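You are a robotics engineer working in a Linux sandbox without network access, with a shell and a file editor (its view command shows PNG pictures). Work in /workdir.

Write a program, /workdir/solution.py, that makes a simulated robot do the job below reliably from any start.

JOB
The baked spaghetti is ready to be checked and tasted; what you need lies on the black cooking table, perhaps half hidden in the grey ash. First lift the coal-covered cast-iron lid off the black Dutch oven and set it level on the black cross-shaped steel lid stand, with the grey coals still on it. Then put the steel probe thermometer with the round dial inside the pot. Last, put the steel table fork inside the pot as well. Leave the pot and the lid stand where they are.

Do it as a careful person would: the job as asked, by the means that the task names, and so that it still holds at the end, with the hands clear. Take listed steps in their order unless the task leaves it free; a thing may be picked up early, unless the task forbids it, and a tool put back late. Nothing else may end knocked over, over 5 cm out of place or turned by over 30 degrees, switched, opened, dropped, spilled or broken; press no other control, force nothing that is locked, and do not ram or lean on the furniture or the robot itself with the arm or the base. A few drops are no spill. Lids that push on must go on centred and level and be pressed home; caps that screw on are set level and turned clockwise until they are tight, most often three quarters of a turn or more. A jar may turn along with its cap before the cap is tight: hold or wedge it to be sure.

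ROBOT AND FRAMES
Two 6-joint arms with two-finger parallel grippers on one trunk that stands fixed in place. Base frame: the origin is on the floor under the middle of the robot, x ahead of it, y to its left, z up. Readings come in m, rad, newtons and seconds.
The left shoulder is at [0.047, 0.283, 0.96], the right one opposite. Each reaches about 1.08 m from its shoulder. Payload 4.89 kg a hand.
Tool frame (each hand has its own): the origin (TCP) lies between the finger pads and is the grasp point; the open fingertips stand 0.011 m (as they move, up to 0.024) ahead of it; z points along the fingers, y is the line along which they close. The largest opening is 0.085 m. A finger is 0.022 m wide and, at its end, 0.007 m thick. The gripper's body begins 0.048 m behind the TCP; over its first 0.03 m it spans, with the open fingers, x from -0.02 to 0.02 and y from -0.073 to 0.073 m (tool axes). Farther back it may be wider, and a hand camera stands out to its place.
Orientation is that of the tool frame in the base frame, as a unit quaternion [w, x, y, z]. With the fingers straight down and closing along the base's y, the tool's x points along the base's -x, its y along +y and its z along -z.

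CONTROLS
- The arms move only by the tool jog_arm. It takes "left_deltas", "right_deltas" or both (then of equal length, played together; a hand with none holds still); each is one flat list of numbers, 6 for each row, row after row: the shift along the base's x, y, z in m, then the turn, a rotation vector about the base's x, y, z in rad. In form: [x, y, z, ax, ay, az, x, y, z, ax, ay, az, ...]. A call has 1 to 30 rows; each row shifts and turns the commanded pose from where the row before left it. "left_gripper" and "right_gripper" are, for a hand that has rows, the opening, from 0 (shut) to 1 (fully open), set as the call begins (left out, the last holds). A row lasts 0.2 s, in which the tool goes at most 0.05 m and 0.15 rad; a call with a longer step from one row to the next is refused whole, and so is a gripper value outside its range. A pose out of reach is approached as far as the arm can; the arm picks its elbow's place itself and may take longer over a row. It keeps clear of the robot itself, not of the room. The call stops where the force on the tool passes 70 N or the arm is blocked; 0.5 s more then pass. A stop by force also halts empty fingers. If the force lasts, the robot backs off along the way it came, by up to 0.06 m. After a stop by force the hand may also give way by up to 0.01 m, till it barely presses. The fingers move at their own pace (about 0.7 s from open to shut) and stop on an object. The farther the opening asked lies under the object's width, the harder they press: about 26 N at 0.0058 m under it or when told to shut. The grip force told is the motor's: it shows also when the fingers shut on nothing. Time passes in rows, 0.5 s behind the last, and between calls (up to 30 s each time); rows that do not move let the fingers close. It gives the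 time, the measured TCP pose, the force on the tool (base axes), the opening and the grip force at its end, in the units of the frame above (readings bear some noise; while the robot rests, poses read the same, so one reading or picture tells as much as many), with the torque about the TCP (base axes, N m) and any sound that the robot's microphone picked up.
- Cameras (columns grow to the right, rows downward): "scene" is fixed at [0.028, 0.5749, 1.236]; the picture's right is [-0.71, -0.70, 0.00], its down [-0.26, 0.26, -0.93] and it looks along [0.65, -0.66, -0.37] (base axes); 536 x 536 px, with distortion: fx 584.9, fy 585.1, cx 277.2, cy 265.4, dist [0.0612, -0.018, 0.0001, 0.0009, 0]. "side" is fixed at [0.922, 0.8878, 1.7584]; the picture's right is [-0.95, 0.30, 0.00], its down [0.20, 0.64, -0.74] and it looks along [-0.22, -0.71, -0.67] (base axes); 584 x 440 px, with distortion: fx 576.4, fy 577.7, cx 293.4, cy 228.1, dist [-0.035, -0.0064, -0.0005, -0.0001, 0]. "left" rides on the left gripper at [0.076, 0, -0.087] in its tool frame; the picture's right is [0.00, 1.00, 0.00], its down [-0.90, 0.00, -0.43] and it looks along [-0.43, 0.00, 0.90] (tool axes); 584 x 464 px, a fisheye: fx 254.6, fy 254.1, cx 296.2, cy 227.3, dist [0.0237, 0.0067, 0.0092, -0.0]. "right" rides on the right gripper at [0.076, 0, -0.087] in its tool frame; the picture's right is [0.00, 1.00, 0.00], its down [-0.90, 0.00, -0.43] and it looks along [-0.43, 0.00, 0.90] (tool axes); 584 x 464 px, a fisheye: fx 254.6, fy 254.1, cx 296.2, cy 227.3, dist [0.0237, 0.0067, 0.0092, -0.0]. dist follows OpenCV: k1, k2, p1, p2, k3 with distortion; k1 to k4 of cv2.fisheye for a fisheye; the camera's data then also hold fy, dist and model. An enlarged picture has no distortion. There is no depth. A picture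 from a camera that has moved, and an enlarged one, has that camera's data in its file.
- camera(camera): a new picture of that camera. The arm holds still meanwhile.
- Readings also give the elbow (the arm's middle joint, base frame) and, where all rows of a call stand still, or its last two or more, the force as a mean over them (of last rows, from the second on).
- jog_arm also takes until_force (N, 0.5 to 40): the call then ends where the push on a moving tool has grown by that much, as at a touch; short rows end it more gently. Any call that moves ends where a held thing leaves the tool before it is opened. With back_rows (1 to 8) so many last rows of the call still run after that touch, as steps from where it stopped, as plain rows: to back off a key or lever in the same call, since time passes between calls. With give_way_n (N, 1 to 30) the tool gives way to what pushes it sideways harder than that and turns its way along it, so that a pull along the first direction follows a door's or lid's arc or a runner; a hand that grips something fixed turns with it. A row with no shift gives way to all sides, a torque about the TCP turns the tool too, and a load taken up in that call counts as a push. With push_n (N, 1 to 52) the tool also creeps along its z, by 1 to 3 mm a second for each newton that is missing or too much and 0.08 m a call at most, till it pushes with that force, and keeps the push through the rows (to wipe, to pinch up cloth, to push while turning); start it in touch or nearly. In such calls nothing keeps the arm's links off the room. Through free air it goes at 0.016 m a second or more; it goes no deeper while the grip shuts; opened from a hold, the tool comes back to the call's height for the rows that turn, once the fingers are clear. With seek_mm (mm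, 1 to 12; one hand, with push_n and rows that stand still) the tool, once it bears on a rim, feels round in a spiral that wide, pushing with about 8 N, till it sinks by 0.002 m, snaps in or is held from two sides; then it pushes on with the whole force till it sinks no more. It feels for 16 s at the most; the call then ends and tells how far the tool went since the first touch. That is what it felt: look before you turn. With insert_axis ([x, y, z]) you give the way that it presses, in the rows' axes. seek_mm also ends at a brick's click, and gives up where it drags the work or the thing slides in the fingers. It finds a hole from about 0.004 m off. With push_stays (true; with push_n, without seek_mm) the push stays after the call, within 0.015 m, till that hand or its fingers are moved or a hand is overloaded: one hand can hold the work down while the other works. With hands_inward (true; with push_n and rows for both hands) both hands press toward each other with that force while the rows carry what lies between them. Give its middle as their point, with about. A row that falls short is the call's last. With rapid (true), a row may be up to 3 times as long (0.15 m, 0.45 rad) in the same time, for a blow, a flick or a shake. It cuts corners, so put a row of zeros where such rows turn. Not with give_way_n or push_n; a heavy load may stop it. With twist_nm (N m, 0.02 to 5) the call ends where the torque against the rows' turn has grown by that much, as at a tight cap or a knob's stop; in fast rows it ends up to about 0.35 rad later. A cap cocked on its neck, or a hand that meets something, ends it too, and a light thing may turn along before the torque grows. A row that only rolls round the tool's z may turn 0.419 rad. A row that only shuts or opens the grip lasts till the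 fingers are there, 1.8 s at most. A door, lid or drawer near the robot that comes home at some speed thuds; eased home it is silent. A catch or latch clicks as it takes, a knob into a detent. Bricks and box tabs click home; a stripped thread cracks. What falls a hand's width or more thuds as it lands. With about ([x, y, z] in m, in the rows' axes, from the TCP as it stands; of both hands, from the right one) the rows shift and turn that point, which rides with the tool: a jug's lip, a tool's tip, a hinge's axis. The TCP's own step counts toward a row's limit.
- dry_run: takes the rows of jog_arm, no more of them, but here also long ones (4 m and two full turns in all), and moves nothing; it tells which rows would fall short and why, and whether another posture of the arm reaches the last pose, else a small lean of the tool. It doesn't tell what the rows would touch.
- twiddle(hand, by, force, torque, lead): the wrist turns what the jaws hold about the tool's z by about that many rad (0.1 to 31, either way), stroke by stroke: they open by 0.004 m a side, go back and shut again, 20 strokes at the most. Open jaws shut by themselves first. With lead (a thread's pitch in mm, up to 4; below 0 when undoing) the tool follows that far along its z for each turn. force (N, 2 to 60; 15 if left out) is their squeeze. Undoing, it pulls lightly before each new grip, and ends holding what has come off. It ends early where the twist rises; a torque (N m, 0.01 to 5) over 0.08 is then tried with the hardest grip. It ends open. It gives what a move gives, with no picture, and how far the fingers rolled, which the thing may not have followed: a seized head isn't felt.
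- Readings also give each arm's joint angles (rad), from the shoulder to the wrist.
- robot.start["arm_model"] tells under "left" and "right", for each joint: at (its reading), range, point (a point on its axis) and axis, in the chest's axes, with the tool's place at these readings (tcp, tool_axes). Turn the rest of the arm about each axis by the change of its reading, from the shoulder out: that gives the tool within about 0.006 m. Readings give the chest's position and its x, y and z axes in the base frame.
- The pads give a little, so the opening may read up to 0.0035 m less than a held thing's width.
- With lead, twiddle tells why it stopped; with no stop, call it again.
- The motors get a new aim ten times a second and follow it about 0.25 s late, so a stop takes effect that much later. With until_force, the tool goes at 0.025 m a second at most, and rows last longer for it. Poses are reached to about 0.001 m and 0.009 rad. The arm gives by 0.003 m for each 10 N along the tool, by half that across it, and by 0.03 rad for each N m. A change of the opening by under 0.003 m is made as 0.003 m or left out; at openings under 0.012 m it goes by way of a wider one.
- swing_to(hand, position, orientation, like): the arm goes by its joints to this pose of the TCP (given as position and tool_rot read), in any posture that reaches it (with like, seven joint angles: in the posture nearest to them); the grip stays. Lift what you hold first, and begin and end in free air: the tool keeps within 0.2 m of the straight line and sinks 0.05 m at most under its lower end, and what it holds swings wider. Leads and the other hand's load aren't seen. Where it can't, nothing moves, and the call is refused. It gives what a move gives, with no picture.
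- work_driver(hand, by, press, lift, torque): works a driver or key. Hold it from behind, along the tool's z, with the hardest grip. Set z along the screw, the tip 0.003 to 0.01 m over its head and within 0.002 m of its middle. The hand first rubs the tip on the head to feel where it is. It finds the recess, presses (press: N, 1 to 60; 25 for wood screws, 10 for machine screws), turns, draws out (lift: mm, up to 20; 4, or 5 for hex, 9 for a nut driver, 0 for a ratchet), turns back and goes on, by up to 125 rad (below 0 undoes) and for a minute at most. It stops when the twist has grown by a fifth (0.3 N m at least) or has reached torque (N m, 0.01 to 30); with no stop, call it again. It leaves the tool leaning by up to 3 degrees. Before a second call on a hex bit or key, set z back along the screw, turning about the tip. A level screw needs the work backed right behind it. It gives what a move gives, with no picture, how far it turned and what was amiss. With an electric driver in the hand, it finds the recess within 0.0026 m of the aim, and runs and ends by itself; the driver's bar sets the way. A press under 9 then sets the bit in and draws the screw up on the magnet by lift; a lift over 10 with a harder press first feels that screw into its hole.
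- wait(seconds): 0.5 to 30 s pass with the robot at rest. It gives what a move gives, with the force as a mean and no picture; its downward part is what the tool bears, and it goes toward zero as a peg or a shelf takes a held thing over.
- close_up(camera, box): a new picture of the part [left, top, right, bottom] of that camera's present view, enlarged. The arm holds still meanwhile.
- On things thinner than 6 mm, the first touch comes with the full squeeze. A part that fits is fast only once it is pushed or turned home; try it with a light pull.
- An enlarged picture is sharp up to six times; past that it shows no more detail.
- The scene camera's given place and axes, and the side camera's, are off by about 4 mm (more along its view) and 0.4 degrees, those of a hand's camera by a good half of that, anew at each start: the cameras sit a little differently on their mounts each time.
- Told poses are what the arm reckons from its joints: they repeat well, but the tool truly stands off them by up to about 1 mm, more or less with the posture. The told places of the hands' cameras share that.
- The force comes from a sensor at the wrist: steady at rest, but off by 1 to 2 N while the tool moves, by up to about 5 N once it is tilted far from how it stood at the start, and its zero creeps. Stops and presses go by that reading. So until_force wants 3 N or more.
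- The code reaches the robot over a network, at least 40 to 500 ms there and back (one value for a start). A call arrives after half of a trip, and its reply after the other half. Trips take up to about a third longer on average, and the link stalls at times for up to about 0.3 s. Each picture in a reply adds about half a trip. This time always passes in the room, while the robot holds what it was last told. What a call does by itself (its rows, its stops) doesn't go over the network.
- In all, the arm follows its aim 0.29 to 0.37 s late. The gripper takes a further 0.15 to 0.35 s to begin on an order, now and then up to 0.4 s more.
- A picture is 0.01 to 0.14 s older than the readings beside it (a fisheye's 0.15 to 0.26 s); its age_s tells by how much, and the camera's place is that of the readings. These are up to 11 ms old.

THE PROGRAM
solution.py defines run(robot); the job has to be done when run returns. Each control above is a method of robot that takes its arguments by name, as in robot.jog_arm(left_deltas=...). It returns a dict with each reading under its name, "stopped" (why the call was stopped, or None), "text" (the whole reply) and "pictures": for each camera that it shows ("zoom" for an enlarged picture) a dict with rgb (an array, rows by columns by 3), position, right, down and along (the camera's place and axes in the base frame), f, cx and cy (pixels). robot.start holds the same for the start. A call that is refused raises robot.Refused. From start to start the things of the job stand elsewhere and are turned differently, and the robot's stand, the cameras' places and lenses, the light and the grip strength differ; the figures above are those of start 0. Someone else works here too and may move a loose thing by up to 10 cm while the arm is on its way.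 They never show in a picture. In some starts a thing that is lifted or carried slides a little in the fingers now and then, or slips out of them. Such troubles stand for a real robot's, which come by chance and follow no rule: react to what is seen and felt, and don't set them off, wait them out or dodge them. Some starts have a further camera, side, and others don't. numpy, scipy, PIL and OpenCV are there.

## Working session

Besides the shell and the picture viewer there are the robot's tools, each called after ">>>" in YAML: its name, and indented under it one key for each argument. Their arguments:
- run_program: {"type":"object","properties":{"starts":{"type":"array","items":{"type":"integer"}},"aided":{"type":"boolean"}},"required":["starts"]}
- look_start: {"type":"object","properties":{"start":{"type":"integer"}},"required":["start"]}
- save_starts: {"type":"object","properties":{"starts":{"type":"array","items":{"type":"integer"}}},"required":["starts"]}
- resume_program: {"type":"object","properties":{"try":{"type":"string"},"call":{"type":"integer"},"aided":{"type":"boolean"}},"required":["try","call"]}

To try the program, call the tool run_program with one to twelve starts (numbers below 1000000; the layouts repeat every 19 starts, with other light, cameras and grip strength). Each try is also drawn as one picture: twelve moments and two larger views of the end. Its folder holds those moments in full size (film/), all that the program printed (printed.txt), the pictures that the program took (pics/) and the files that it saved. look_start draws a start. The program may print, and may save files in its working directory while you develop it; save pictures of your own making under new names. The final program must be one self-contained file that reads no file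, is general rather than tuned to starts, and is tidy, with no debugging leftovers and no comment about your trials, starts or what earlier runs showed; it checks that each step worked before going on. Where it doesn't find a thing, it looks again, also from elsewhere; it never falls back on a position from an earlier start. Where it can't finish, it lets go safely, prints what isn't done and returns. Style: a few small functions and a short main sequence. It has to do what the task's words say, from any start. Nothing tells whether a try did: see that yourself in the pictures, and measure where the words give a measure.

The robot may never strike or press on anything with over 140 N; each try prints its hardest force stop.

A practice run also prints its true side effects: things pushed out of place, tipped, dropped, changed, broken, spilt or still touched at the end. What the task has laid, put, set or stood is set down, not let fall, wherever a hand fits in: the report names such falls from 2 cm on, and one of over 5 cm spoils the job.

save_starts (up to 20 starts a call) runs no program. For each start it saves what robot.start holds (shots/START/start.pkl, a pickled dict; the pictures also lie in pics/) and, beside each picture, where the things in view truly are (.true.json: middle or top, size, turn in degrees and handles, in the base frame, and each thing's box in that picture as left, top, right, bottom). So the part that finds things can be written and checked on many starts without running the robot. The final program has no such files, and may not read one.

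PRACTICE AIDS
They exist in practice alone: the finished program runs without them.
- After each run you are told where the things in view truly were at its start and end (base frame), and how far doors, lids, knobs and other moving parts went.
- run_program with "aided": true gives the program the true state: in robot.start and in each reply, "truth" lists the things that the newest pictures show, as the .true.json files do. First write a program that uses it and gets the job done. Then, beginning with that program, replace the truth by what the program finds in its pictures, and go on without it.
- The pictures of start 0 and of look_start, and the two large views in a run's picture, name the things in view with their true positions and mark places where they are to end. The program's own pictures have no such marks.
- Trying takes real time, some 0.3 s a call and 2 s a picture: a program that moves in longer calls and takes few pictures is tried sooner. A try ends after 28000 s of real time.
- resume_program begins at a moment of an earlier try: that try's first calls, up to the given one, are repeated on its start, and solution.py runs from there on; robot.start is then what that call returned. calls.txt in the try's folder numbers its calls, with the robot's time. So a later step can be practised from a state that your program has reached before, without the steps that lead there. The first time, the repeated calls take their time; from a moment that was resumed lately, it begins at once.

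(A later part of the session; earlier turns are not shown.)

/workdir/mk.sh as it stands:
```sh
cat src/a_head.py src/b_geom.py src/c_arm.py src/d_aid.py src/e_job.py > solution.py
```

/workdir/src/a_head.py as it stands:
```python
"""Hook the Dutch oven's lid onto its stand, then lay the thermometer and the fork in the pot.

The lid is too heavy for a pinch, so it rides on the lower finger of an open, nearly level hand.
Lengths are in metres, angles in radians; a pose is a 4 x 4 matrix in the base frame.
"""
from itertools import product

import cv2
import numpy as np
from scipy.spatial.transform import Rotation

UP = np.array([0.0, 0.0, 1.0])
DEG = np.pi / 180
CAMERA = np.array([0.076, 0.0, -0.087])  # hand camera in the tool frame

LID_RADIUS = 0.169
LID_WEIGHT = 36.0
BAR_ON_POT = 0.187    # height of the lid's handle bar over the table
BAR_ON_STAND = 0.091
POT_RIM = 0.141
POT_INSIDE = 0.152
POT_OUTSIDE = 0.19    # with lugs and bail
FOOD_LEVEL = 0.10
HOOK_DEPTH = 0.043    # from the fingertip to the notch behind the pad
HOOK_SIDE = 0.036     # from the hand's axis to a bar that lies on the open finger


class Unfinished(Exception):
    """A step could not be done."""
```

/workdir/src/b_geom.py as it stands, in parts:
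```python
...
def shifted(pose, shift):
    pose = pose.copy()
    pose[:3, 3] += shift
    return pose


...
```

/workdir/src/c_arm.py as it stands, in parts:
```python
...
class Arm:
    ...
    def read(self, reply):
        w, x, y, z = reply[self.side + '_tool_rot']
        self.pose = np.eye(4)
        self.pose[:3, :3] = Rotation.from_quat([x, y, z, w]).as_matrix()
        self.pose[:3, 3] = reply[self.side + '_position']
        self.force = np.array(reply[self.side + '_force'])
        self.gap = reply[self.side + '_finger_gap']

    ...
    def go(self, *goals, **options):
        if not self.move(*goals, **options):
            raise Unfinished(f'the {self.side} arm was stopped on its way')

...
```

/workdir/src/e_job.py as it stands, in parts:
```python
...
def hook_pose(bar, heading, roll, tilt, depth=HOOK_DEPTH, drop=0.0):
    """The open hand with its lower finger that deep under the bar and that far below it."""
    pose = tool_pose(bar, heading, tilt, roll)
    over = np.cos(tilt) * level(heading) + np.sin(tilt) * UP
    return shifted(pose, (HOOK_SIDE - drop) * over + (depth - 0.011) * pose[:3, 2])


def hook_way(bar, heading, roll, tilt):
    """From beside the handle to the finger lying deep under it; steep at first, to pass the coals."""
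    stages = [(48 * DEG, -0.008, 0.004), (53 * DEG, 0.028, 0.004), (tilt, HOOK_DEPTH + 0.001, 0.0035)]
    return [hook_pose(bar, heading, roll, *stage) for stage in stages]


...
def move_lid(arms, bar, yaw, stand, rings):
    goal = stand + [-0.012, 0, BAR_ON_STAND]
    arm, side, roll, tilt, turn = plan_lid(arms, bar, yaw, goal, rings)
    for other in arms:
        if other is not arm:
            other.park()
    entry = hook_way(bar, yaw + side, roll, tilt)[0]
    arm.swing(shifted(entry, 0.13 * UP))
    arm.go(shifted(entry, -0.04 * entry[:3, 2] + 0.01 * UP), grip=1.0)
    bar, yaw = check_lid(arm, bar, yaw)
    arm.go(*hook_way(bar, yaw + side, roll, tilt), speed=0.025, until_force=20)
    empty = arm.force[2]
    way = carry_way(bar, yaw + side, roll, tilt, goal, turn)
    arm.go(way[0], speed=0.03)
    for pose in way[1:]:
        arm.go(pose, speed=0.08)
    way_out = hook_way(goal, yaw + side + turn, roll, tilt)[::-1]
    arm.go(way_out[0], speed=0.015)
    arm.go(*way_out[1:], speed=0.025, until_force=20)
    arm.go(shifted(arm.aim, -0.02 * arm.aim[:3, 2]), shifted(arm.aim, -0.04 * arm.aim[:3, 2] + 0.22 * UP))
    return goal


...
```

```bash
cd /workdir; for s in 1 4 5; do echo == $s; sed -n '10,$p' runs/020_start$s/trace.txt; done; echo == 3;  sed -n '10,28p' runs/020_start3/trace.txt; for s in 2 6; do echo == $s;  sed -n '10,23p' runs/020_start$s/trace.txt; done
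```

```text
== 1
 31.6 move l [ 0.647 -0.213  0.961] e [-0.  0.  0.] f [ 0.6 -1.2 -0.6] g 0.0851 
 39.9 move l [ 0.651 -0.27   0.903] e [ 0. -0.  0.] f [ 0.7 -1.1 -0.6] g 0.0851 
 44.9 move l [ 0.651 -0.279  0.903] e [-1.  0. -0.] f [ 1.  -1.4  0.1] g 0.0851 
 49.9 move l [ 0.651 -0.281  0.96 ] e [-1. -1. -9.] f [  1.1  -1.  -35.9] g 0.0855 
 56.4 move l [ 0.681 -0.033  0.961] e [-0. -1. -7.] f [  1.1  -1.6 -36. ] g 0.0855 
 62.9 move l [0.71  0.214 0.961] e [ 0. -2. -8.] f [  1.1  -1.5 -36.5] g 0.0855 
 67.2 move l [0.71  0.214 0.829] e [-1. -3. -7.] f [  0.6  -1.  -35.7] g 0.0855 
 68.9 move l [0.71  0.214 0.829] e [-1. -2. -7.] f [  1.2  -1.2 -35.6] g 0.0855 
 73.4 move l [0.711 0.214 0.806] e [ 0. -2. -1.] f [ -1.2  -4.5 -16.5] g 0.0851 
 79.3 move l [0.711 0.225 0.799] e [  2. -23. -25.] f [  1.8   0.4 -14.1] g 0.0855 eft hand): the force on the tool changed by as much as was asked; the commanded pose now l
== 4
 23.6 swing r [ 0.893 -0.323  1.055] e [ 0. -0. -0.] f [ 2.1  0.5 -0.7] g 0.0852 
 26.3 move r [ 0.864 -0.324  0.962] e [ 0. -0. -0.] f [ 2.   1.6 -1. ] g 0.0852 
 33.3 move r [ 0.922 -0.321  0.903] e [ 0. -0. -0.] f [ 1.6  1.4 -0.9] g 0.0852 
 36.1 move r [ 0.931 -0.321  0.901] e [ 1. -0.  0.] f [ 1.   1.1 -1.4] g 0.0852 
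 40.8 move r [ 0.934 -0.321  0.955] e [  2.  -0. -11.] f [  1.9   1.2 -37.4] g 0.0856 
 47.1 move r [ 0.919 -0.069  0.955] e [  3.   0. -11.] f [  3.    1.3 -36.9] g 0.0856 
 53.2 move r [0.901 0.183 0.954] e [  3.   1. -13.] f [  2.3  -0.1 -36.9] g 0.0856 
 57.2 move r [0.9   0.182 0.821] e [  2.   0. -12.] f [  2.7   1.2 -37. ] g 0.0856 
 58.5 move r [0.9   0.182 0.821] e [  2.   0. -12.] f [  2.4   0.8 -36.7] g 0.0856 
 62.7 move r [0.9   0.182 0.802] e [ 2.  1. -2.] f [  6.1   0.5 -18.4] g 0.0852 
 67.5 move r [0.874 0.168 0.799] e [ 10.   5. -30.] f [  4.    0.6 -35.4] g 0.0856 ight hand): the force on the tool changed by as much as was asked; the commanded pose now 
== 5
 23.7 move l [ 0.748 -0.251  0.961] e [0. 0. 1.] f [ 0.   0.2 -0.3] g 0.0852 
 30.8 move l [ 0.749 -0.308  0.902] e [ 0. -0. -0.] f [0.2 0.4 0.3] g 0.0852 
 35.6 move l [ 0.749 -0.317  0.903] e [-1.  0.  0.] f [ 0.8  0.4 -0.1] g 0.0852 
 40.4 move l [ 0.749 -0.32   0.958] e [ -0.  -2. -11.] f [ -0.1   0.6 -35.6] g 0.0857 
 46.3 move l [ 0.78  -0.077  0.961] e [ 0. -1. -8.] f [  0.2   0.1 -35.6] g 0.0857 
 52.2 move l [0.81  0.165 0.96 ] e [ 1. -2. -9.] f [  0.4   0.1 -36. ] g 0.0857 
 56.2 move l [0.81  0.165 0.828] e [ 0. -1. -8.] f [ -0.2   0.  -35.1] g 0.0857 
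 57.5 move l [0.81  0.165 0.828] e [ 0. -1. -8.] f [  0.    0.  -35.1] g 0.0857 
 61.6 move l [0.81  0.165 0.806] e [ 0. -2. -1.] f [ -0.5  -3.2 -12.3] g 0.0852 
 66.2 move l [0.81  0.174 0.799] e [  2. -24. -25.] f [  1.6   1.6 -11.6] g 0.0857 eft hand): the force on the tool changed by as much as was asked; the commanded pose now l
== 3
 28.2 swing r [ 0.743 -0.303  1.055] e [ 0.  0. -0.] f [-1.4  1.   1.8] g 0.0852 
 31.1 move r [ 0.714 -0.305  0.963] e [0. 0. 0.] f [-2.2  1.3  1.9] g 0.0852 
 38.8 move r [ 0.772 -0.302  0.904] e [-0. -0.  0.] f [-2.   1.7  1.1] g 0.0852 
 41.7 move r [ 0.78  -0.301  0.901] e [-0.  0.  0.] f [-2.3  1.5  1.1] g 0.0852 
 46.6 move r [ 0.784 -0.301  0.957] e [ 2. -0. -9.] f [ -1.3   1.5 -33.9] g 0.0857 
 52.1 move r [ 0.769 -0.089  0.957] e [  2.  -1. -10.] f [ -1.8   0.5 -34. ] g 0.0857 
 57.6 move r [0.753 0.126 0.956] e [  2.   1. -10.] f [ -1.7   0.5 -34.4] g 0.0857 
 61.7 move r [0.753 0.125 0.823] e [  2.  -0. -11.] f [ -2.3   0.9 -34. ] g 0.0857 
 63.2 move r [0.753 0.125 0.823] e [  2.  -0. -11.] f [ -2.4   0.7 -34.2] g 0.0857 
 67.5 move r [0.753 0.125 0.802] e [ 2.  1. -2.] f [  0.4   1.8 -18.1] g 0.0852 
 73.4 move r [0.717 0.112 0.819] e [  2.   0. -10.] f [ -1.3   1.1 -34.4] g 0.0857 
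 78.9 move r [0.689 0.103 1.066] e [  2.   0. -10.] f [ -1.7   0.9 -34.2] g 0.0857 
 80.9 swing r [ 0.493 -0.107  0.985] e [0. 0. 2.] f [-0.5  0.4  0.8] g 0.0852 
 85.4 swing r [ 0.521 -0.152  0.983] e [-0. -0. -0.] f [-0.9  0.   0.5] g 0.0852 
 88.8 swing r [ 0.731 -0.089  0.968] e [-0.  0.  0.] f [-0.3  0.6  0. ] g 0.0852 
 91.9 move r [ 0.732 -0.089  0.808] e [-0. -0. -0.] f [-0.2  0.5 -0.2] g 0.0852 
 94.7 move r [ 0.732 -0.088  0.758] e [0. 0. 0.] f [-0.3  0.4  0.6] g 0.0852 
 97.1 move r [ 0.733 -0.089  0.755] e [ 1. -0. 27.] f [-0.6  0.5  0.9] g 0.0852 ght hand): the force on the tool changed by as much as was asked; the commanded pose now l
 98.6 move r [ 0.732 -0.088  0.757] e [-1.  0. -0.] f [-0.4  0.9 -0.1] g 0.0852 
== 2
 26.0 swing r [ 0.831 -0.266  1.054] e [-0.  0.  0.] f [ 0.   0.8 -0.3] g 0.0851 
 28.7 move r [ 0.831 -0.295  0.96 ] e [0. 0. 0.] f [-0.4  2.4  0.2] g 0.0851 
 35.7 move r [ 0.831 -0.237  0.901] e [-0. -0. -0.] f [-0.4  1.5 -0.1] g 0.0851 
 38.5 move r [ 0.831 -0.229  0.899] e [ 0. -0.  0.] f [ 0.3  1.7 -0.5] g 0.0851 
 43.2 move r [ 0.832 -0.226  0.955] e [ 1.  2. -9.] f [ -0.5   1.7 -37.6] g 0.0858 
 49.2 move r [0.869 0.01  0.954] e [  2.   2. -10.] f [ -0.3   0.4 -36.9] g 0.0858 
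 54.9 move r [0.9   0.235 0.952] e [  3.   2. -13.] f [  0.5  -0.1 -37.3] g 0.0858 
 58.9 move r [0.899 0.233 0.818] e [  1.   1. -13.] f [  0.5  -0.4 -36.2] g 0.0858 
 60.2 move r [0.899 0.234 0.818] e [  1.   1. -13.] f [  0.5  -0.3 -36.3] g 0.0858 
 64.3 move r [0.897 0.233 0.803] e [0. 1. 0.] f [ 1.2 -1.1 -3.2] g 0.0851 
 70.1 move r [0.864 0.214 0.827] e [ 0.  0. -0.] f [ 0.4 -0.2 -1. ] g 0.0851 
 75.4 move r [0.839 0.2   1.074] e [0. 1. 0.] f [ 0.1 -0.5 -1.1] g 0.0851 
 77.1 swing r [ 0.642 -0.007  0.983] e [-0. -0.  0.] f [1.  0.3 0.3] g 0.0851 
 80.8 swing r [ 0.671 -0.052  0.983] e [-0. -0. -0.] f [ 0.   1.  -0.6] g 0.0851 
== 6
 22.8 swing r [ 0.821 -0.363  1.053] e [ 1.  0. -1.] f [0.7 0.1 1.1] g 0.0853 
 25.5 move r [ 0.82  -0.394  0.96 ] e [ 0. -0. -0.] f [ 0.4 -0.2  1.6] g 0.0853 
 32.5 move r [ 0.82  -0.335  0.902] e [0. 0. 0.] f [ 0.6 -0.4  2. ] g 0.0853 
 35.2 move r [ 0.82  -0.326  0.899] e [-0. -0.  0.] f [ 0.9 -0.9  1.9] g 0.0853 
 39.9 move r [ 0.82  -0.324  0.955] e [ 0.  2. -9.] f [  0.4  -0.5 -34.3] g 0.0857 
 46.2 move r [ 0.865 -0.065  0.955] e [ 2.  2. -9.] f [  0.5  -0.3 -33.5] g 0.0857 
 52.3 move r [0.903 0.18  0.952] e [  3.   1. -12.] f [  0.8   0.9 -34.5] g 0.0857 
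 56.3 move r [0.901 0.18  0.818] e [  2.   1. -13.] f [  0.7   1.2 -33.9] g 0.0857 
 57.6 move r [0.901 0.18  0.818] e [  2.   1. -13.] f [  0.7   1.1 -33.5] g 0.0857 
 61.7 move r [0.9   0.18  0.801] e [ 1.  1. -1.] f [ 1.1 -1.2 -7.1] g 0.0853 
 67.4 move r [0.864 0.164 0.828] e [-0.  1.  1.] f [0.6 0.8 1.5] g 0.0853 
 72.7 move r [0.837 0.151 1.074] e [-0.  1. -0.] f [0.4 0.5 0.6] g 0.0853 
 75.3 swing r [ 0.644 -0.055  0.983] e [0. 1. 0.] f [-0.5  1.  -0.5] g 0.0853 
 79.0 swing r [ 0.67  -0.101  0.983] e [1. 0. 0.] f [-0.1  0.1  0.5] g 0.0853 
```

View /workdir/runs/020_start3/film.png

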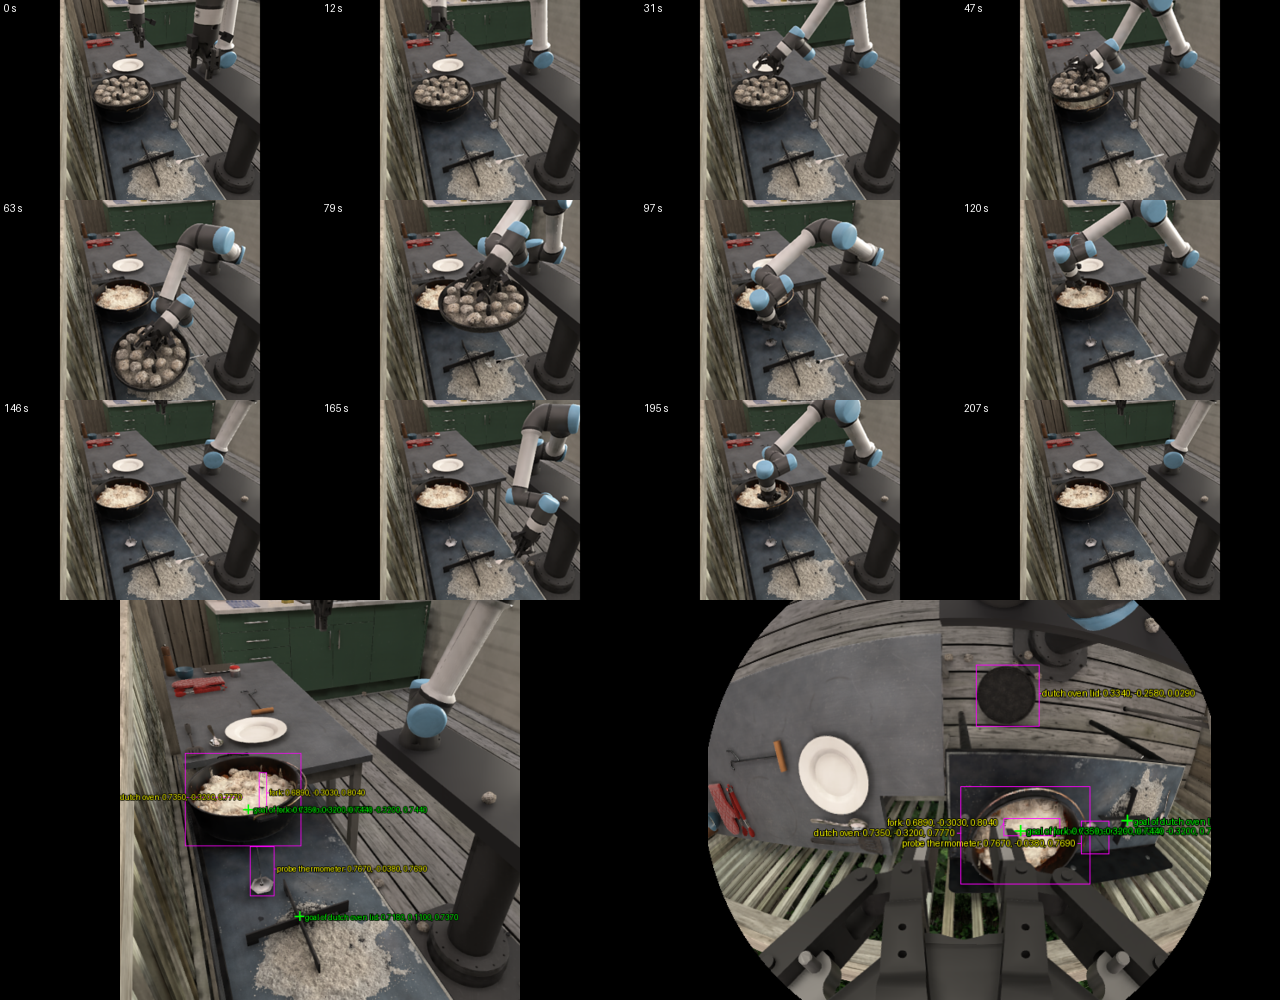

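```bash
cd /workdir && python3 - <<'E'
s=open('src/a_head.py').read()
s=s.replace("BAR_ON_STAND = 0.091","BAR_ON_STAND = 0.085")
open('src/a_head.py','w').write(s)
s=open('src/e_job.py').read()
old=s[s.index("    way_out = hook_way(goal, yaw + side + turn"):s.index("    return goal\n")]
new='''    for sink in np.arange(-0.005, 0.016, 0.0025):
        arm.go(hook_pose(goal - sink * UP, yaw + side + turn, roll, tilt), speed=0.015)
        if empty - arm.force[2] < 5:
            break
    arm.go(*hook_way(goal - sink * UP, yaw + side + turn, roll, tilt)[::-1], speed=0.025, until_force=10)
    arm.go(shifted(arm.aim, -0.02 * arm.aim[:3, 2]), until_force=10)
    arm.go(shifted(arm.aim, -0.02 * arm.aim[:3, 2] + 0.22 * UP))
'''
s=s.replace(old,new)
open('src/e_job.py','w').write(s)
E
sh mk.sh
```

```text
(no output)
```

>>> run_program:
  starts: [1,3,4,5,7,8,10,11]
  aided: true

```text
start 1: the program ran to its end; ended at 238 s after 92 calls; force stops 0; side effects: none; picture: runs/021_start1/film.png
truly, at the start (base frame, m): dutch oven lid middle [0.649, -0.236, 0.863], turned -177.0 degrees; lid stand top top [0.72, 0.26, 0.737], turned -135.0 degrees; probe thermometer middle [0.52, 0.029, 0.714], turned -90.0 degrees; dutch oven middle [0.65, -0.234, 0.777], turned -177.0 degrees; fork middle [0.561, 0.305, 0.71], turned 0.0 degrees; ashed coal middle [0.533, -0.172, 0.858], turned 158.0 degrees; ashed coal middle [0.522, -0.226, 0.856], turned -58.0 degrees; ashed coal middle [0.578, -0.236, 0.861], turned -74.0 degrees; ashed coal middle [0.575, -0.135, 0.86], turned -102.0 degrees; ashed coal middle [0.529, -0.281, 0.862], turned 79.0 degrees; ashed coal middle [0.61, -0.195, 0.858], turned -90.0 degrees; ashed coal middle [0.629, -0.145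, 0.859], turned -136.0 degrees; ashed coal middle [0.607, -0.291, 0.861], turned 37.0 degrees; ashed coal middle [0.566, -0.331, 0.86], turned 0.0 degrees; ashed coal middle [0.676, -0.176, 0.86], turned 68.0 degrees; ashed coal middle [0.669, -0.109, 0.858], turned -28.0 degrees
truly, at the end (base frame, m): dutch oven lid middle [0.71, 0.256, 0.761], turned -177.0 degrees; lid stand top top [0.72, 0.26, 0.737], turned -135.0 degrees; probe thermometer middle [0.616, -0.27, 0.807], turned -89.0 degrees; dutch oven middle [0.65, -0.234, 0.777], turned -177.0 degrees; fork middle [0.694, -0.236, 0.806], turned 90.0 degrees
truly, parts that move: wire bail turns from 0 (shut) to 90 (open) degrees: -0 at the start, -0 to -0 on the way, -0 at the end; thermometer needle turns from -83 (shut) to 186 (open) degrees: -0.6 at the start, -0.6 to 26.6 on the way, 26.6 at the end
lid plan 0.027 left [ 90. -90.  66.   0.] H -87
plan probe thermometer 0.023412051183921166 left [0. 0.] [-0.032  0.03   0.126] -90.0
plan fork 0.007352735324203405 right [12.  0.] [ 0.045 -0.068  0.106] 90.0

start 3: the program ran to its end; ended at 232 s after 95 calls; force stops 0; side effects: none; picture: runs/021_start3/film.png
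truly, at the start (base frame, m): dutch oven lid middle [0.737, -0.304, 0.865], turned 94.0 degrees; lid stand top top [0.72, 0.11, 0.737], turned -135.0 degrees; probe thermometer middle [0.52, -0.121, 0.714], turned -90.0 degrees; dutch oven middle [0.737, -0.305, 0.777], turned 94.0 degrees; fork middle [0.56, 0.155, 0.71], turned 0.0 degrees; ashed coal middle [0.606, -0.336, 0.858], turned -103.0 degrees; ashed coal middle [0.654, -0.343, 0.862], turned -73.0 degrees; ashed coal middle [0.651, -0.399, 0.858], turned 166.0 degrees; ashed coal middle [0.612, -0.283, 0.858], turned 155.0 degrees; ashed coal middle [0.704, -0.352, 0.86], turned 41.0 degrees; ashed coal middle [0.681, -0.264, 0.863], turned -51.0 degrees; ashed coal middle [0.701, -0.428, 0.861], turned -161.0 degrees; wire bail middle [0.642, -0.31, 0.835], turned to -0.0 degrees (shut 0.0, open 90.0); ashed coal middle [0.64, -0.224, 0.861], turned -89.0 degrees; ashed coal middle [0.749, -0.381, 0.862], turned -71.0 degrees; ashed coal middle [0.76, -0.431, 0.859], turned 122.0 degrees
truly, at the end (base frame, m): dutch oven lid middle [0.706, 0.114, 0.761], turned -150.0 degrees; lid stand top top [0.72, 0.11, 0.737], turned -135.0 degrees; probe thermometer middle [0.703, -0.338, 0.809], turned -90.0 degrees; dutch oven middle [0.737, -0.305, 0.777], turned 94.0 degrees; fork middle [0.781, -0.305, 0.805], turned 90.0 degrees
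truly, parts that move: wire bail turns from 0 (shut) to 90 (open) degrees: -0 at the start, -0 to -0 on the way, -0 at the end; thermometer needle turns from -83 (shut) to 186 (open) degrees: -0.6 at the start, -0.6 to 26.8 on the way, 26.8 at the end
lid plan 0.014 right [-90.  90.  60. 115.] H 4
plan probe thermometer 0.023412051183921166 right [0. 0.] [-0.032  0.03   0.126] -90.0
plan fork 0.007352735324203405 right [12.  0.] [ 0.045 -0.068  0.106] 90.0

start 4: the program crashed; ended at 171 s after 81 calls; force stops 0; side effects: none; picture: runs/021_start4/film.png
truly, at the start (base frame, m): dutch oven lid middle [0.886, -0.323, 0.865], turned 93.0 degrees; lid stand top top [0.87, 0.16, 0.737], turned -135.0 degrees; probe thermometer middle [0.67, -0.071, 0.714], turned -90.0 degrees; dutch oven middle [0.887, -0.324, 0.777], turned 93.0 degrees; fork middle [0.71, 0.205, 0.71], turned 0.0 degrees; ashed coal middle [0.762, -0.301, 0.858], turned 157.0 degrees; ashed coal middle [0.755, -0.352, 0.858], turned -104.0 degrees
truly, at the end (base frame, m): dutch oven lid middle [0.861, 0.162, 0.761], turned 118.0 degrees; lid stand top top [0.87, 0.16, 0.737], turned -135.0 degrees; probe thermometer middle [0.853, -0.357, 0.809], turned -90.0 degrees; dutch oven middle [0.887, -0.324, 0.777], turned 93.0 degrees; fork middle [0.686, 0.209, 0.708], turned -1.0 degrees; ashed coal middle [0.741, 0.197, 0.758], turned -66.0 degrees; ashed coal middle [0.739, 0.13, 0.755], turned -178.0 degrees; ashed coal middle [0.77, 0.251, 0.76], turned 15.0 degrees; ashed coal middle [0.793, 0.177, 0.759], turned -28.0 degrees; ashed coal middle [0.755, 0.08, 0.755], turned -79.0 degrees; ashed coal middle [0.816, 0.282, 0.754], turned -123.0 degrees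; ashed coal middle [0.831, 0.226, 0.759], turned -138.0 degrees; ashed coal middle [0.802, 0.093, 0.759], turned -47.0 degrees; ashed coal middle [0.852, 0.105, 0.756], turned 65.0 degrees; lid stand middle [0.87, 0.16, 0.719], turned -90.0 degrees; ashed coal middle [0.821, 0.041, 0.755], turned -171.0 degrees
truly, parts that move: wire bail turns from 0 (shut) to 90 (open) degrees: -0 at the start, -0 to -0 on the way, -0 at the end; thermometer needle turns from -83 (shut) to 186 (open) degrees: -0.6 at the start, -0.6 to 26.5 on the way, 26.5 at the end
lid plan 0.017 right [-90. -90.  60.  25.] H 3
plan probe thermometer 0.023412051183921166 right [0. 0.] [-0.032  0.03   0.126] -90.0
plan fork 0.007352735324203405 right [12.  0.] [ 0.045 -0.068  0.106] 90.0
Traceback (most recent call last):
  File "solution.py", line 454, in run
    laid += put_in_pot(arms, thing, pot, lid, rings, laid)
            ~~~~~~~~~~^^^^^^^^^^^^^^^^^^^^^^^^^^^^^^^^^^^^
  File "solution.py", line 431, in put_in_pot
    arm.go(shifted(arm.aim, 0.005 * UP), out, shifted(out, (over[2, 3] - out[2, 3]) * UP), speed=0.08)
    ~~~~~~^^^^^^^^^^^^^^^^^^^^^^^^^^^^^^^^^^^^^^^^^^^^^^^^^^^^^^^^^^^^^^^^^^^^^^^^^^^^^^^^^^^^^^^^^^^^
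  File "solution.py", line 181, in go
    raise Unfinished(f'the {self.side} arm was stopped on its way')
<run_path>.Unfinished: the right arm was stopped on its way

start 5: the program ran to its end; ended at 216 s after 95 calls; force stops 0; side effects: none; picture: runs/021_start5/film.png
truly, at the start (base frame, m): dutch oven lid middle [0.748, -0.274, 0.863], turned 2.0 degrees; lid stand top top [0.82, 0.21, 0.737], turned -135.0 degrees; probe thermometer middle [0.62, -0.021, 0.714], turned -90.0 degrees; dutch oven middle [0.747, -0.275, 0.777], turned 2.0 degrees; fork middle [0.66, 0.255, 0.71], turned 0.0 degrees; ashed coal middle [0.626, -0.233, 0.86], turned 107.0 degrees; ashed coal middle [0.62, -0.292, 0.857], turned 30.0 degrees; ashed coal middle [0.632, -0.342, 0.862], turned 93.0 degrees; ashed coal middle [0.671, -0.283, 0.86], turned -163.0 degrees; ashed coal middle [0.656, -0.183, 0.857], turned 73.0 degrees; ashed coal middle [0.701, -0.24, 0.858], turned -52.0 degrees; ashed coal middle [0.673, -0.375, 0.856], turned -18.0 degrees; ashed coal middle [0.712, -0.19, 0.861], turned -165.0 degrees; ashed coal middle [0.72, -0.333, 0.86], turned -112.0 degrees; ashed coal middle [0.721, -0.144, 0.857], turned 165.0 degrees; ashed coal middle [0.726, -0.4, 0.858], turned 152.0 degrees
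truly, at the end (base frame, m): dutch oven lid middle [0.809, 0.207, 0.761], turned 2.0 degrees; lid stand top top [0.82, 0.21, 0.737], turned -135.0 degrees; probe thermometer middle [0.717, -0.307, 0.81], turned -91.0 degrees; dutch oven middle [0.747, -0.275, 0.777], turned 2.0 degrees; fork middle [0.797, -0.272, 0.802], turned 89.0 degrees
truly, parts that move: wire bail turns from 0 (shut) to 90 (open) degrees: -0 at the start, -0 to -0 on the way, -0 at the end; thermometer needle turns from -83 (shut) to 186 (open) degrees: -0.6 at the start, -0.6 to 26.6 on the way, 26.6 at the end
lid plan 0.027 left [-90. -90.  66.   0.] H -88
plan probe thermometer 0.023412051183921166 right [0. 0.] [-0.032  0.03   0.126] -90.0
plan fork 0.007352735324203405 right [12.  0.] [ 0.045 -0.068  0.106] 90.0

start 7: the program ran to its end; ended at 245 s after 93 calls; force stops 0; side effects: none; picture: runs/021_start7/film.png
truly, at the start (base frame, m): dutch oven lid middle [0.756, -0.357, 0.863], turned -92.0 degrees; lid stand top top [0.82, 0.16, 0.737], turned -135.0 degrees; probe thermometer middle [0.62, -0.071, 0.714], turned -90.0 degrees; dutch oven middle [0.755, -0.356, 0.777], turned -92.0 degrees; fork middle [0.66, 0.205, 0.71], turned 0.0 degrees; ashed coal middle [0.632, -0.327, 0.858], turned 58.0 degrees; ashed coal middle [0.66, -0.276, 0.856], turned -112.0 degrees; ashed coal middle [0.695, -0.238, 0.862], turned 0.0 degrees; ashed coal middle [0.664, -0.37, 0.859], turned -51.0 degrees; ashed coal middle [0.699, -0.325, 0.86], turned 154.0 degrees; ashed coal middle [0.746, -0.229, 0.857], turned -63.0 degrees; ashed coal middle [0.65, -0.424, 0.86], turned -17.0 degrees; ashed coal middle [0.752, -0.28, 0.86], turned 103.0 degrees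; ashed coal middle [0.713, -0.393, 0.858], turned -4.0 degrees; ashed coal middle [0.805, -0.238, 0.86], turned 13.0 degrees; ashed coal middle [0.793, -0.313, 0.858], turned -145.0 degrees
truly, at the end (base frame, m): dutch oven lid middle [0.811, 0.161, 0.761], turned -67.0 degrees; lid stand top top [0.82, 0.16, 0.737], turned -135.0 degrees; probe thermometer middle [0.723, -0.391, 0.808], turned -90.0 degrees; dutch oven middle [0.755, -0.356, 0.777], turned -92.0 degrees; fork middle [0.801, -0.356, 0.804], turned 89.0 degrees
truly, parts that move: thermometer needle turns from -83 (shut) to 186 (open) degrees: -0.6 at the start, -0.6 to 27.8 on the way, 27.8 at the end; wire bail turns from 0 (shut) to 90 (open) degrees: -0 at the start, -0 to -0 on the way, -0 at the end
lid plan 0.016 right [90. 90. 60. 25.] H -2
plan probe thermometer 0.023412051183921166 right [0. 0.] [-0.032  0.03   0.126] -90.0
plan fork 0.007352735324203405 right [12.  0.] [ 0.045 -0.068  0.106] 90.0

start 8: the program crashed; ended at 110 s after 54 calls; force stops 0; side effects: thermometer on the floor; picture: runs/021_start8/film.png
truly, at the start (base frame, m): dutch oven lid middle [0.888, -0.44, 0.863], turned -10.0 degrees; lid stand top top [0.93, -0.059, 0.737], turned -38.0 degrees; probe thermometer middle [0.72, -0.171, 0.714], turned -90.0 degrees; dutch oven middle [0.887, -0.441, 0.777], turned -10.0 degrees; fork middle [0.76, 0.105, 0.71], turned 0.0 degrees; ashed coal middle [0.761, -0.483, 0.862], turned 82.0 degrees; ashed coal middle [0.76, -0.432, 0.857], turned 18.0 degrees; ashed coal middle [0.777, -0.375, 0.86], turned 95.0 degrees; ashed coal middle [0.795, -0.524, 0.856], turned -30.0 degrees; ashed coal middle [0.811, -0.433, 0.86],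 turned -175.0 degrees; ashed coal middle [0.817, -0.332, 0.857], turned 61.0 degrees; ashed coal middle [0.849, -0.492, 0.86], turned -124.0 degrees; ashed coal middle [0.85, -0.397, 0.858], turned -63.0 degrees; ashed coal middle [0.841, -0.559, 0.858], turned 140.0 degrees; ashed coal middle [0.87, -0.35, 0.861], turned -177.0 degrees; ashed coal middle [0.888, -0.533, 0.859], turned 31.0 degrees
truly, at the end (base frame, m): dutch oven lid middle [0.871, -0.08, 0.761], turned 5.0 degrees; lid stand top top [0.888, -0.076, 0.737], turned -45.0 degrees; probe thermometer middle [0.342, 0.034, 0.192], turned 167.0 degrees; dutch oven middle [0.887, -0.441, 0.777], turned -10.0 degrees; fork middle [0.76, 0.105, 0.71], turned 0.0 degrees; ashed coal middle [0.747, -0.106, 0.761], turned -172.0 degrees; ashed coal middle [0.79, -0.022, 0.761], turned 109.0 degrees; ashed coal middle [0.823, -0.06, 0.755], turned 54.0 degrees; ashed coal middle [0.842, -0.153, 0.754], turned -32.0 degrees; ashed coal middle [0.838, -0.014, 0.761], turned 129.0 degrees; ashed coal middle [0.886, -0.108, 0.762], turned -94.0 degrees; ashed coal middle [0.797, 0.028, 0.755], turned 86.0 degrees; ashed coal middle [0.844, 0.032, 0.762], turned 141.0 degrees; ashed coal middle [0.885, -0.025, 0.756], turned -3.0 degrees; ashed coal middle [0.9, -0.177, 0.756], turned 142.0 degrees; lid stand middle [0.888, -0.076, 0.719], turned 0.0 degrees
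truly, parts that move: wire bail turns from 0 (shut) to 90 (open) degrees: -0 at the start, -0 to -0 on the way, -0 at the end; thermometer needle turns from -83 (shut) to 186 (open) degrees: -0.6 at the start, -0.6 to -0.6 on the way, -0.6 at the end
lid plan 0.008 right [ 90. -90.  66.  20.] H 80
plan probe thermometer -0.0359999999999999 right [0. 0.] [0.045 0.062 0.126] -90.0
Traceback (most recent call last):
  File "solution.py", line 454, in run
    laid += put_in_pot(arms, thing, pot, lid, rings, laid)
            ~~~~~~~~~~^^^^^^^^^^^^^^^^^^^^^^^^^^^^^^^^^^^^
  File "solution.py", line 431, in put_in_pot
    arm.go(shifted(arm.aim, 0.005 * UP), out, shifted(out, (over[2, 3] - out[2, 3]) * UP), speed=0.08)
    ~~~~~~^^^^^^^^^^^^^^^^^^^^^^^^^^^^^^^^^^^^^^^^^^^^^^^^^^^^^^^^^^^^^^^^^^^^^^^^^^^^^^^^^^^^^^^^^^^^
  File "solution.py", line 181, in go
    raise Unfinished(f'the {self.side} arm was stopped on its way')
<run_path>.Unfinished: the right arm was stopped on its way

start 10: the program crashed; ended at 173 s after 84 calls; force stops 0; side effects: none; picture: runs/021_start10/film.png
truly, at the start (base frame, m): dutch oven lid middle [0.939, -0.088, 0.868], turned -90.0 degrees; lid stand top top [0.92, 0.26, 0.737], turned -135.0 degrees; probe thermometer middle [0.72, 0.029, 0.714], turned -90.0 degrees; dutch oven middle [0.937, -0.087, 0.777], turned -90.0 degrees; fork middle [0.761, 0.305, 0.71], turned 0.0 degrees
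truly, at the end (base frame, m): dutch oven lid middle [0.912, 0.259, 0.761], turned -90.0 degrees; lid stand top top [0.92, 0.26, 0.737], turned -135.0 degrees; probe thermometer middle [0.907, -0.121, 0.808], turned -60.0 degrees; dutch oven middle [0.937, -0.087, 0.777], turned -90.0 degrees; fork middle [0.678, 0.317, 0.699], turned 3.0 degrees; ashed coal middle [0.781, 0.289, 0.756], turned 61.0 degrees; ashed coal middle [0.813, 0.337, 0.754], turned -110.0 degrees; ashed coal middle [0.822, 0.244, 0.757], turned -49.0 degrees; ashed coal middle [0.839, 0.29, 0.758], turned 169.0 degrees; ashed coal middle [0.809, 0.188, 0.758], turned -14.0 degrees; ashed coal middle [0.847, 0.376, 0.76], turned 2.0 degrees; ashed coal middle [0.87, 0.222, 0.756], turned -3.0 degrees; ashed coal middle [0.843, 0.146, 0.756], turned -116.0 degrees; ashed coal middle [0.898, 0.387, 0.755], turned -62.0 degrees; ashed coal middle [0.905, 0.337, 0.758], turned 105.0 degrees; lid stand middle [0.92, 0.26, 0.719], turned -90.0 degrees
truly, parts that move: thermometer needle turns from -83 (shut) to 186 (open) degrees: -0.6 at the start, -0.6 to 25.4 on the way, 25.4 at the end; wire bail turns from 0 (shut) to 90 (open) degrees: -0 at the start, -0 to -0 on the way, -0 at the end
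REFUSED
REFUSED
lid plan 0.004 left [ 90. -90.  63.   0.] H 0
plan probe thermometer 0.021841254857126353 right [0. 0.] [-0.063  0.022  0.126] -60.00000000000001
plan fork -0.0019967255276263753 left [24.  0.] [-0.002  0.09   0.106] -59.99999999999999
Traceback (most recent call last):
  File "solution.py", line 454, in run
    laid += put_in_pot(arms, thing, pot, lid, rings, laid)
            ~~~~~~~~~~^^^^^^^^^^^^^^^^^^^^^^^^^^^^^^^^^^^^
  File "solution.py", line 431, in put_in_pot
    arm.go(shifted(arm.aim, 0.005 * UP), out, shifted(out, (over[2, 3] - out[2, 3]) * UP), speed=0.08)
    ~~~~~~^^^^^^^^^^^^^^^^^^^^^^^^^^^^^^^^^^^^^^^^^^^^^^^^^^^^^^^^^^^^^^^^^^^^^^^^^^^^^^^^^^^^^^^^^^^^
  File "solution.py", line 181, in go
    raise Unfinished(f'the {self.side} arm was stopped on its way')
<run_path>.Unfinished: the left arm was stopped on its way

start 11: the program ran to its end; ended at 247 s after 94 calls; force stops 0; side effects: none; picture: runs/021_start11/film.png
truly, at the start (base frame, m): dutch oven lid middle [0.756, -0.323, 0.863], turned -3.0 degrees; lid stand top top [0.77, 0.16, 0.737], turned -135.0 degrees; probe thermometer middle [0.57, -0.071, 0.714], turned -90.0 degrees; dutch oven middle [0.755, -0.324, 0.777], turned -3.0 degrees; fork middle [0.61, 0.205, 0.71], turned 0.0 degrees; ashed coal middle [0.627, -0.331, 0.857], turned 26.0 degrees; ashed coal middle [0.638, -0.272, 0.86], turned 102.0 degrees; ashed coal middle [0.635, -0.382, 0.862], turned 89.0 degrees; ashed coal middle [0.678, -0.326, 0.86], turned -168.0 degrees; ashed coal middle [0.672, -0.225, 0.857], turned 69.0 degrees; ashed coal middle [0.673, -0.418, 0.856], turned -23.0 degrees; ashed coal middle [0.712, -0.285, 0.858], turned -56.0 degrees; ashed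 coal middle [0.723, -0.38, 0.86], turned -117.0 degrees; ashed coal middle [0.727, -0.236, 0.861], turned -170.0 degrees; ashed coal middle [0.724, -0.447, 0.858], turned 147.0 degrees; ashed coal middle [0.74, -0.191, 0.857], turned 160.0 degrees
truly, at the end (base frame, m): dutch oven lid middle [0.761, 0.159, 0.761], turned 48.0 degrees; lid stand top top [0.77, 0.16, 0.737], turned -135.0 degrees; probe thermometer middle [0.723, -0.357, 0.81], turned -90.0 degrees; dutch oven middle [0.755, -0.324, 0.777], turned -3.0 degrees; fork middle [0.802, -0.324, 0.802], turned 88.0 degrees
truly, parts that move: wire bail turns from 0 (shut) to 90 (open) degrees: -0 at the start, -0 to -0 on the way, -0 at the end; thermometer needle turns from -83 (shut) to 186 (open) degrees: -0.6 at the start, -0.6 to 26.8 on the way, 26.8 at the end
lid plan 0.023 right [-90. -90.  66.  50.] H -93
plan probe thermometer 0.02341205118392125 right [0. 0.] [-0.032  0.03   0.126] -90.0
plan fork 0.007352735324203405 right [12.  0.] [ 0.045 -0.068  0.106] 90.0
```

```bash
cd /workdir; for s in 4 10; do echo == $s; tail -n 7 runs/021_start$s/trace.txt; done; echo == 8;  sed -n '10,$p' runs/021_start8/trace.txt; for s in 1 3 4 5 7 10 11; do echo == $s; awk '/f \[.* -3[0-9]\./{l=NR} {a[NR]=$0} END{for(i=l+1;i<=l+4;i++)print substr(a[i],1,90)}' runs/021_start$s/trace.txt; done; tail -3 runs/021_start4/calls.txt | cut -c1-600
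```

```text
== 4
153.8 swing r [0.642 0.206 0.964] e [-0.  1. -1.] f [ 0.5 -0.5  0. ] g 0.08 
156.7 move r [0.643 0.205 0.805] e [ 0.  0. -0.] f [1.2 0.5 0.8] g 0.04 
158.9 move r [0.643 0.205 0.755] e [0. 0. 0.] f [1.3 0.2 0.3] g 0.04 
164.4 move r [0.643 0.205 0.722] e [1. 0. 3.] f [ 1.2 -0.1  0.9] g 0.04 ight hand): the force on the tool changed by as much as was asked; the commanded pose now 
165.8 move r [0.643 0.205 0.724] e [-0.  0. -0.] f [1.2 0.1 0.1] g 0.04 
168.8 grip r [0.643 0.205 0.724] e [-0.  0. -0.] f [ 1.2  0.1 -0.2] g 0.0112 
171.0 move r [0.575 0.219 0.729] e [  59.  -13. -176.] f [ 1.5 -0.2  0.7] g 0.0 ght hand): the held thing left the tool; the commanded pose is now the measured one
== 10
152.9 swing l [0.741 0.281 0.98 ] e [-0.  0.  1.] f [-0.5  0.  -0.2] g 0.0853 
155.9 swing l [0.693 0.305 0.968] e [-0.  0.  0.] f [-0.1 -1.6 -0.3] g 0.0853 
158.8 move l [0.694 0.305 0.808] e [0. 0. 0.] f [-0.3 -1.2  0.1] g 0.04 
160.9 move l [0.693 0.305 0.758] e [-0.  0.  0.] f [-0.7 -0.2  0.3] g 0.04 
166.8 move l [0.693 0.305 0.722] e [-0.  0.  0.] f [-1.  -0.4 -1. ] g 0.04 
169.7 grip l [0.693 0.306 0.723] e [-1.  1.  1.] f [-1.6  0.3  2.8] g 0.0108 
172.6 move l [0.576 0.33  0.727] e [   9.   -2. -181.] f [-1.1 -0.4  0.3] g 0.0 eft hand): the held thing left the tool; the commanded pose is now the measured one
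== 8
 33.2 move r [ 0.894 -0.406  0.904] e [0. 0. 2.] f [-0.4 -1.2  6.1] g 0.0848 
 37.9 move r [ 0.895 -0.398  0.903] e [-0. -0.  0.] f [-3.6 -2.9  2.2] g 0.0853 
 42.7 move r [ 0.897 -0.395  0.96 ] e [ 1.  1. -9.] f [ -3.8  -3.2 -33.8] g 0.0857 
 47.6 move r [ 0.903 -0.204  0.96 ] e [ 0.  1. -9.] f [ -3.5  -3.9 -34.1] g 0.0857 
 52.6 move r [ 0.911 -0.015  0.959] e [  0.   1. -10.] f [ -3.7  -3.7 -34.1] g 0.0857 
 56.6 move r [ 0.909 -0.015  0.819] e [ -1.   1. -10.] f [ -3.3  -3.5 -33.2] g 0.0857 
 57.9 move r [ 0.909 -0.015  0.819] e [ -1.   1. -10.] f [ -3.5  -3.2 -33.1] g 0.0857 
 61.3 move r [ 0.91  -0.015  0.807] e [-1.  1. -3.] f [ -5.7  -1.6 -18.6] g 0.0857 
 62.8 move r [ 0.91  -0.015  0.807] e [-1.  1. -1.] f [ -7.2  -2.  -14.3] g 0.0853 
 64.4 move r [ 0.91  -0.014  0.806] e [-0.  1.  2.] f [-9.5 -1.8 -9.9] g 0.0853 
 66.0 move r [ 0.91  -0.014  0.806] e [-0.  1.  4.] f [-10.4  -1.8  -4.6] g 0.0853 
 67.5 move r [ 0.911 -0.015  0.806] e [0. 1. 6.] f [-7.3 -2.5 -1.3] g 0.0853 
 74.3 move r [ 0.914 -0.041  0.808] e [-1. -0.  0.] f [-2.9 -2.1  1. ] g 0.0853 
 76.5 move r [ 0.915 -0.052  0.817] e [-1. -0.  0.] f [-3.1 -2.1  0.9] g 0.0853 
 78.4 move r [ 0.918 -0.067  0.83 ] e [-1. -1.  1.] f [-2.7 -2.4  0.2] g 0.0853 
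 81.6 move r [ 0.918 -0.076  0.975] e [ -4.   5. -88.] f [-3.3 -2.   1. ] g 0.0853 
 84.8 swing r [ 0.697 -0.152  0.983] e [ 0. -0.  0.] f [ 1.   0.3 -0.3] g 0.0853 
 88.5 swing r [ 0.715 -0.201  0.983] e [ 0. -0.  0.] f [-0.9  0.  -0.2] g 0.0853 
 94.0 swing r [ 0.72  -0.108  0.967] e [0. 0. 1.] f [-0.3 -0.5 -0.1] g 0.0853 
 97.0 move r [ 0.72  -0.108  0.806] e [ 0.  0. -0.] f [ 0.3 -0.4  0.6] g 0.0853 
 99.1 move r [ 0.726 -0.108  0.771] e [ 6. -0. 15.] f [ 5.4 -2.  27.5] g 0.0863 
101.0 move r [ 0.727 -0.108  0.77 ] e [ 7.  0. 44.] f [-0.9  0.3  1.9] g 0.0861 ght hand): the force on the tool changed by as much as was asked; the commanded pose now l
102.4 move r [ 0.727 -0.108  0.772] e [ 0.  0. -1.] f [ 0.2  0.3 -0.3] g 0.0853 
105.9 grip r [ 0.733 -0.106  0.781] e [6. 2. 8.] f [12.3  4.4 13.7] g 0.0101 
109.5 move r [ 0.727 -0.107  0.914] e [ 0.  0. -3.] f [-0.2  0.2  0.4] g 0.0 ight hand): the held thing left the tool; the commanded pose is now the measured one
== 1
 72.2 move l [0.71  0.214 0.807] e [ 0. -2. -3.] f [  2.6  -5.8 -19.4] g 0.0851 
 74.0 move l [0.711 0.214 0.807] e [ 0. -2. -1.] f [  0.9  -6.4 -13.9] g 0.0851 
 75.9 move l [0.711 0.214 0.806] e [ 1. -2.  1.] f [ 0.5 -6.5 -9.1] g 0.0851 
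 77.7 move l [0.71  0.216 0.803] e [-0. -0.  1.] f [ 0.7 -0.9 -0.4] g 0.0851 
== 3
 74.0 move r [0.685 0.152 0.803] e [-1.  2. -4.] f [ -0.9  -2.6 -23. ] g 0.0857 
 75.7 move r [0.685 0.152 0.802] e [-1.  2. -2.] f [ -0.4  -0.2 -16.5] g 0.0852 
 77.4 move r [0.686 0.15  0.803] e [0. 0. 0.] f [ 0.7 -0.7 -3.7] g 0.0852 
 79.1 move r [0.686 0.15  0.8  ] e [0. 0. 1.] f [-0.9 -1.8  0.3] g 0.0852 
== 4
 62.0 move r [0.9   0.182 0.803] e [ 2.  1. -4.] f [  4.9   1.7 -22.2] g 0.0852 
 63.5 move r [0.9   0.182 0.802] e [ 2.  1. -2.] f [  5.4   1.8 -17.6] g 0.0852 
 65.1 move r [0.9   0.182 0.802] e [2. 1. 0.] f [  5.6   1.3 -13.6] g 0.0852 
 66.7 move r [0.9   0.182 0.802] e [2. 1. 3.] f [  5.5   1.7 -10.1] g 0.0852 
== 5
 62.2 move l [0.81  0.164 0.807] e [ 1. -2. -3.] f [ -1.8  -2.  -22.2] g 0.0857 
 63.7 move l [0.81  0.164 0.807] e [ 1. -2. -1.] f [ -3.6  -2.5 -16.9] g 0.0852 
 65.2 move l [0.81  0.164 0.806] e [ 1. -2.  2.] f [ -5.   -3.1 -10.6] g 0.0852 
 66.8 move l [0.811 0.164 0.806] e [ 1. -2.  3.] f [-5.7 -3.7 -5.2] g 0.0852 
== 7
 75.2 move r [0.853 0.178 0.802] e [ 2.  0. -3.] f [  3.4  -5.  -15.9] g 0.0851 
 77.0 move r [0.853 0.178 0.802] e [ 2.  0. -0.] f [  3.2  -5.  -10.8] g 0.0851 
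 78.8 move r [0.853 0.178 0.802] e [3. 0. 2.] f [ 3.3 -5.2 -7. ] g 0.0851 
 81.5 move r [0.85  0.177 0.796] e [ 0. -1. -1.] f [ 0.8 -4.9  2.1] g 0.0851 
== 10
 67.3 move l [0.956 0.26  0.804] e [ 3. -1. -6.] f [  0.6  -1.3 -24.3] g 0.0856 
 68.8 move l [0.956 0.259 0.804] e [ 3. -1. -3.] f [  1.2  -0.8 -18.4] g 0.0853 
 70.3 move l [0.956 0.26  0.804] e [ 3. -1. -1.] f [  1.5  -1.1 -14.1] g 0.0853 
 71.8 move l [0.956 0.259 0.804] e [ 3. -1.  1.] f [  1.2  -0.7 -10.3] g 0.0853 
== 11
 74.9 move r [0.792 0.13  0.805] e [ 2.  0. -5.] f [ -3.4  -3.2 -24.4] g 0.0856 
 76.7 move r [0.792 0.13  0.805] e [ 2.  0. -3.] f [  0.8  -0.8 -16.3] g 0.0853 
 78.5 move r [0.792 0.131 0.804] e [ 2.  0. -0.] f [ -2.2  -4.7 -12.6] g 0.0853 
 81.2 move r [0.791 0.132 0.802] e [ 1.  2. -1.] f [-0.8  0.1 -0.2] g 0.0853 
79 165.8 s jog_arm
80 168.8 s jog_arm
81 171.0 s jog_arm
```

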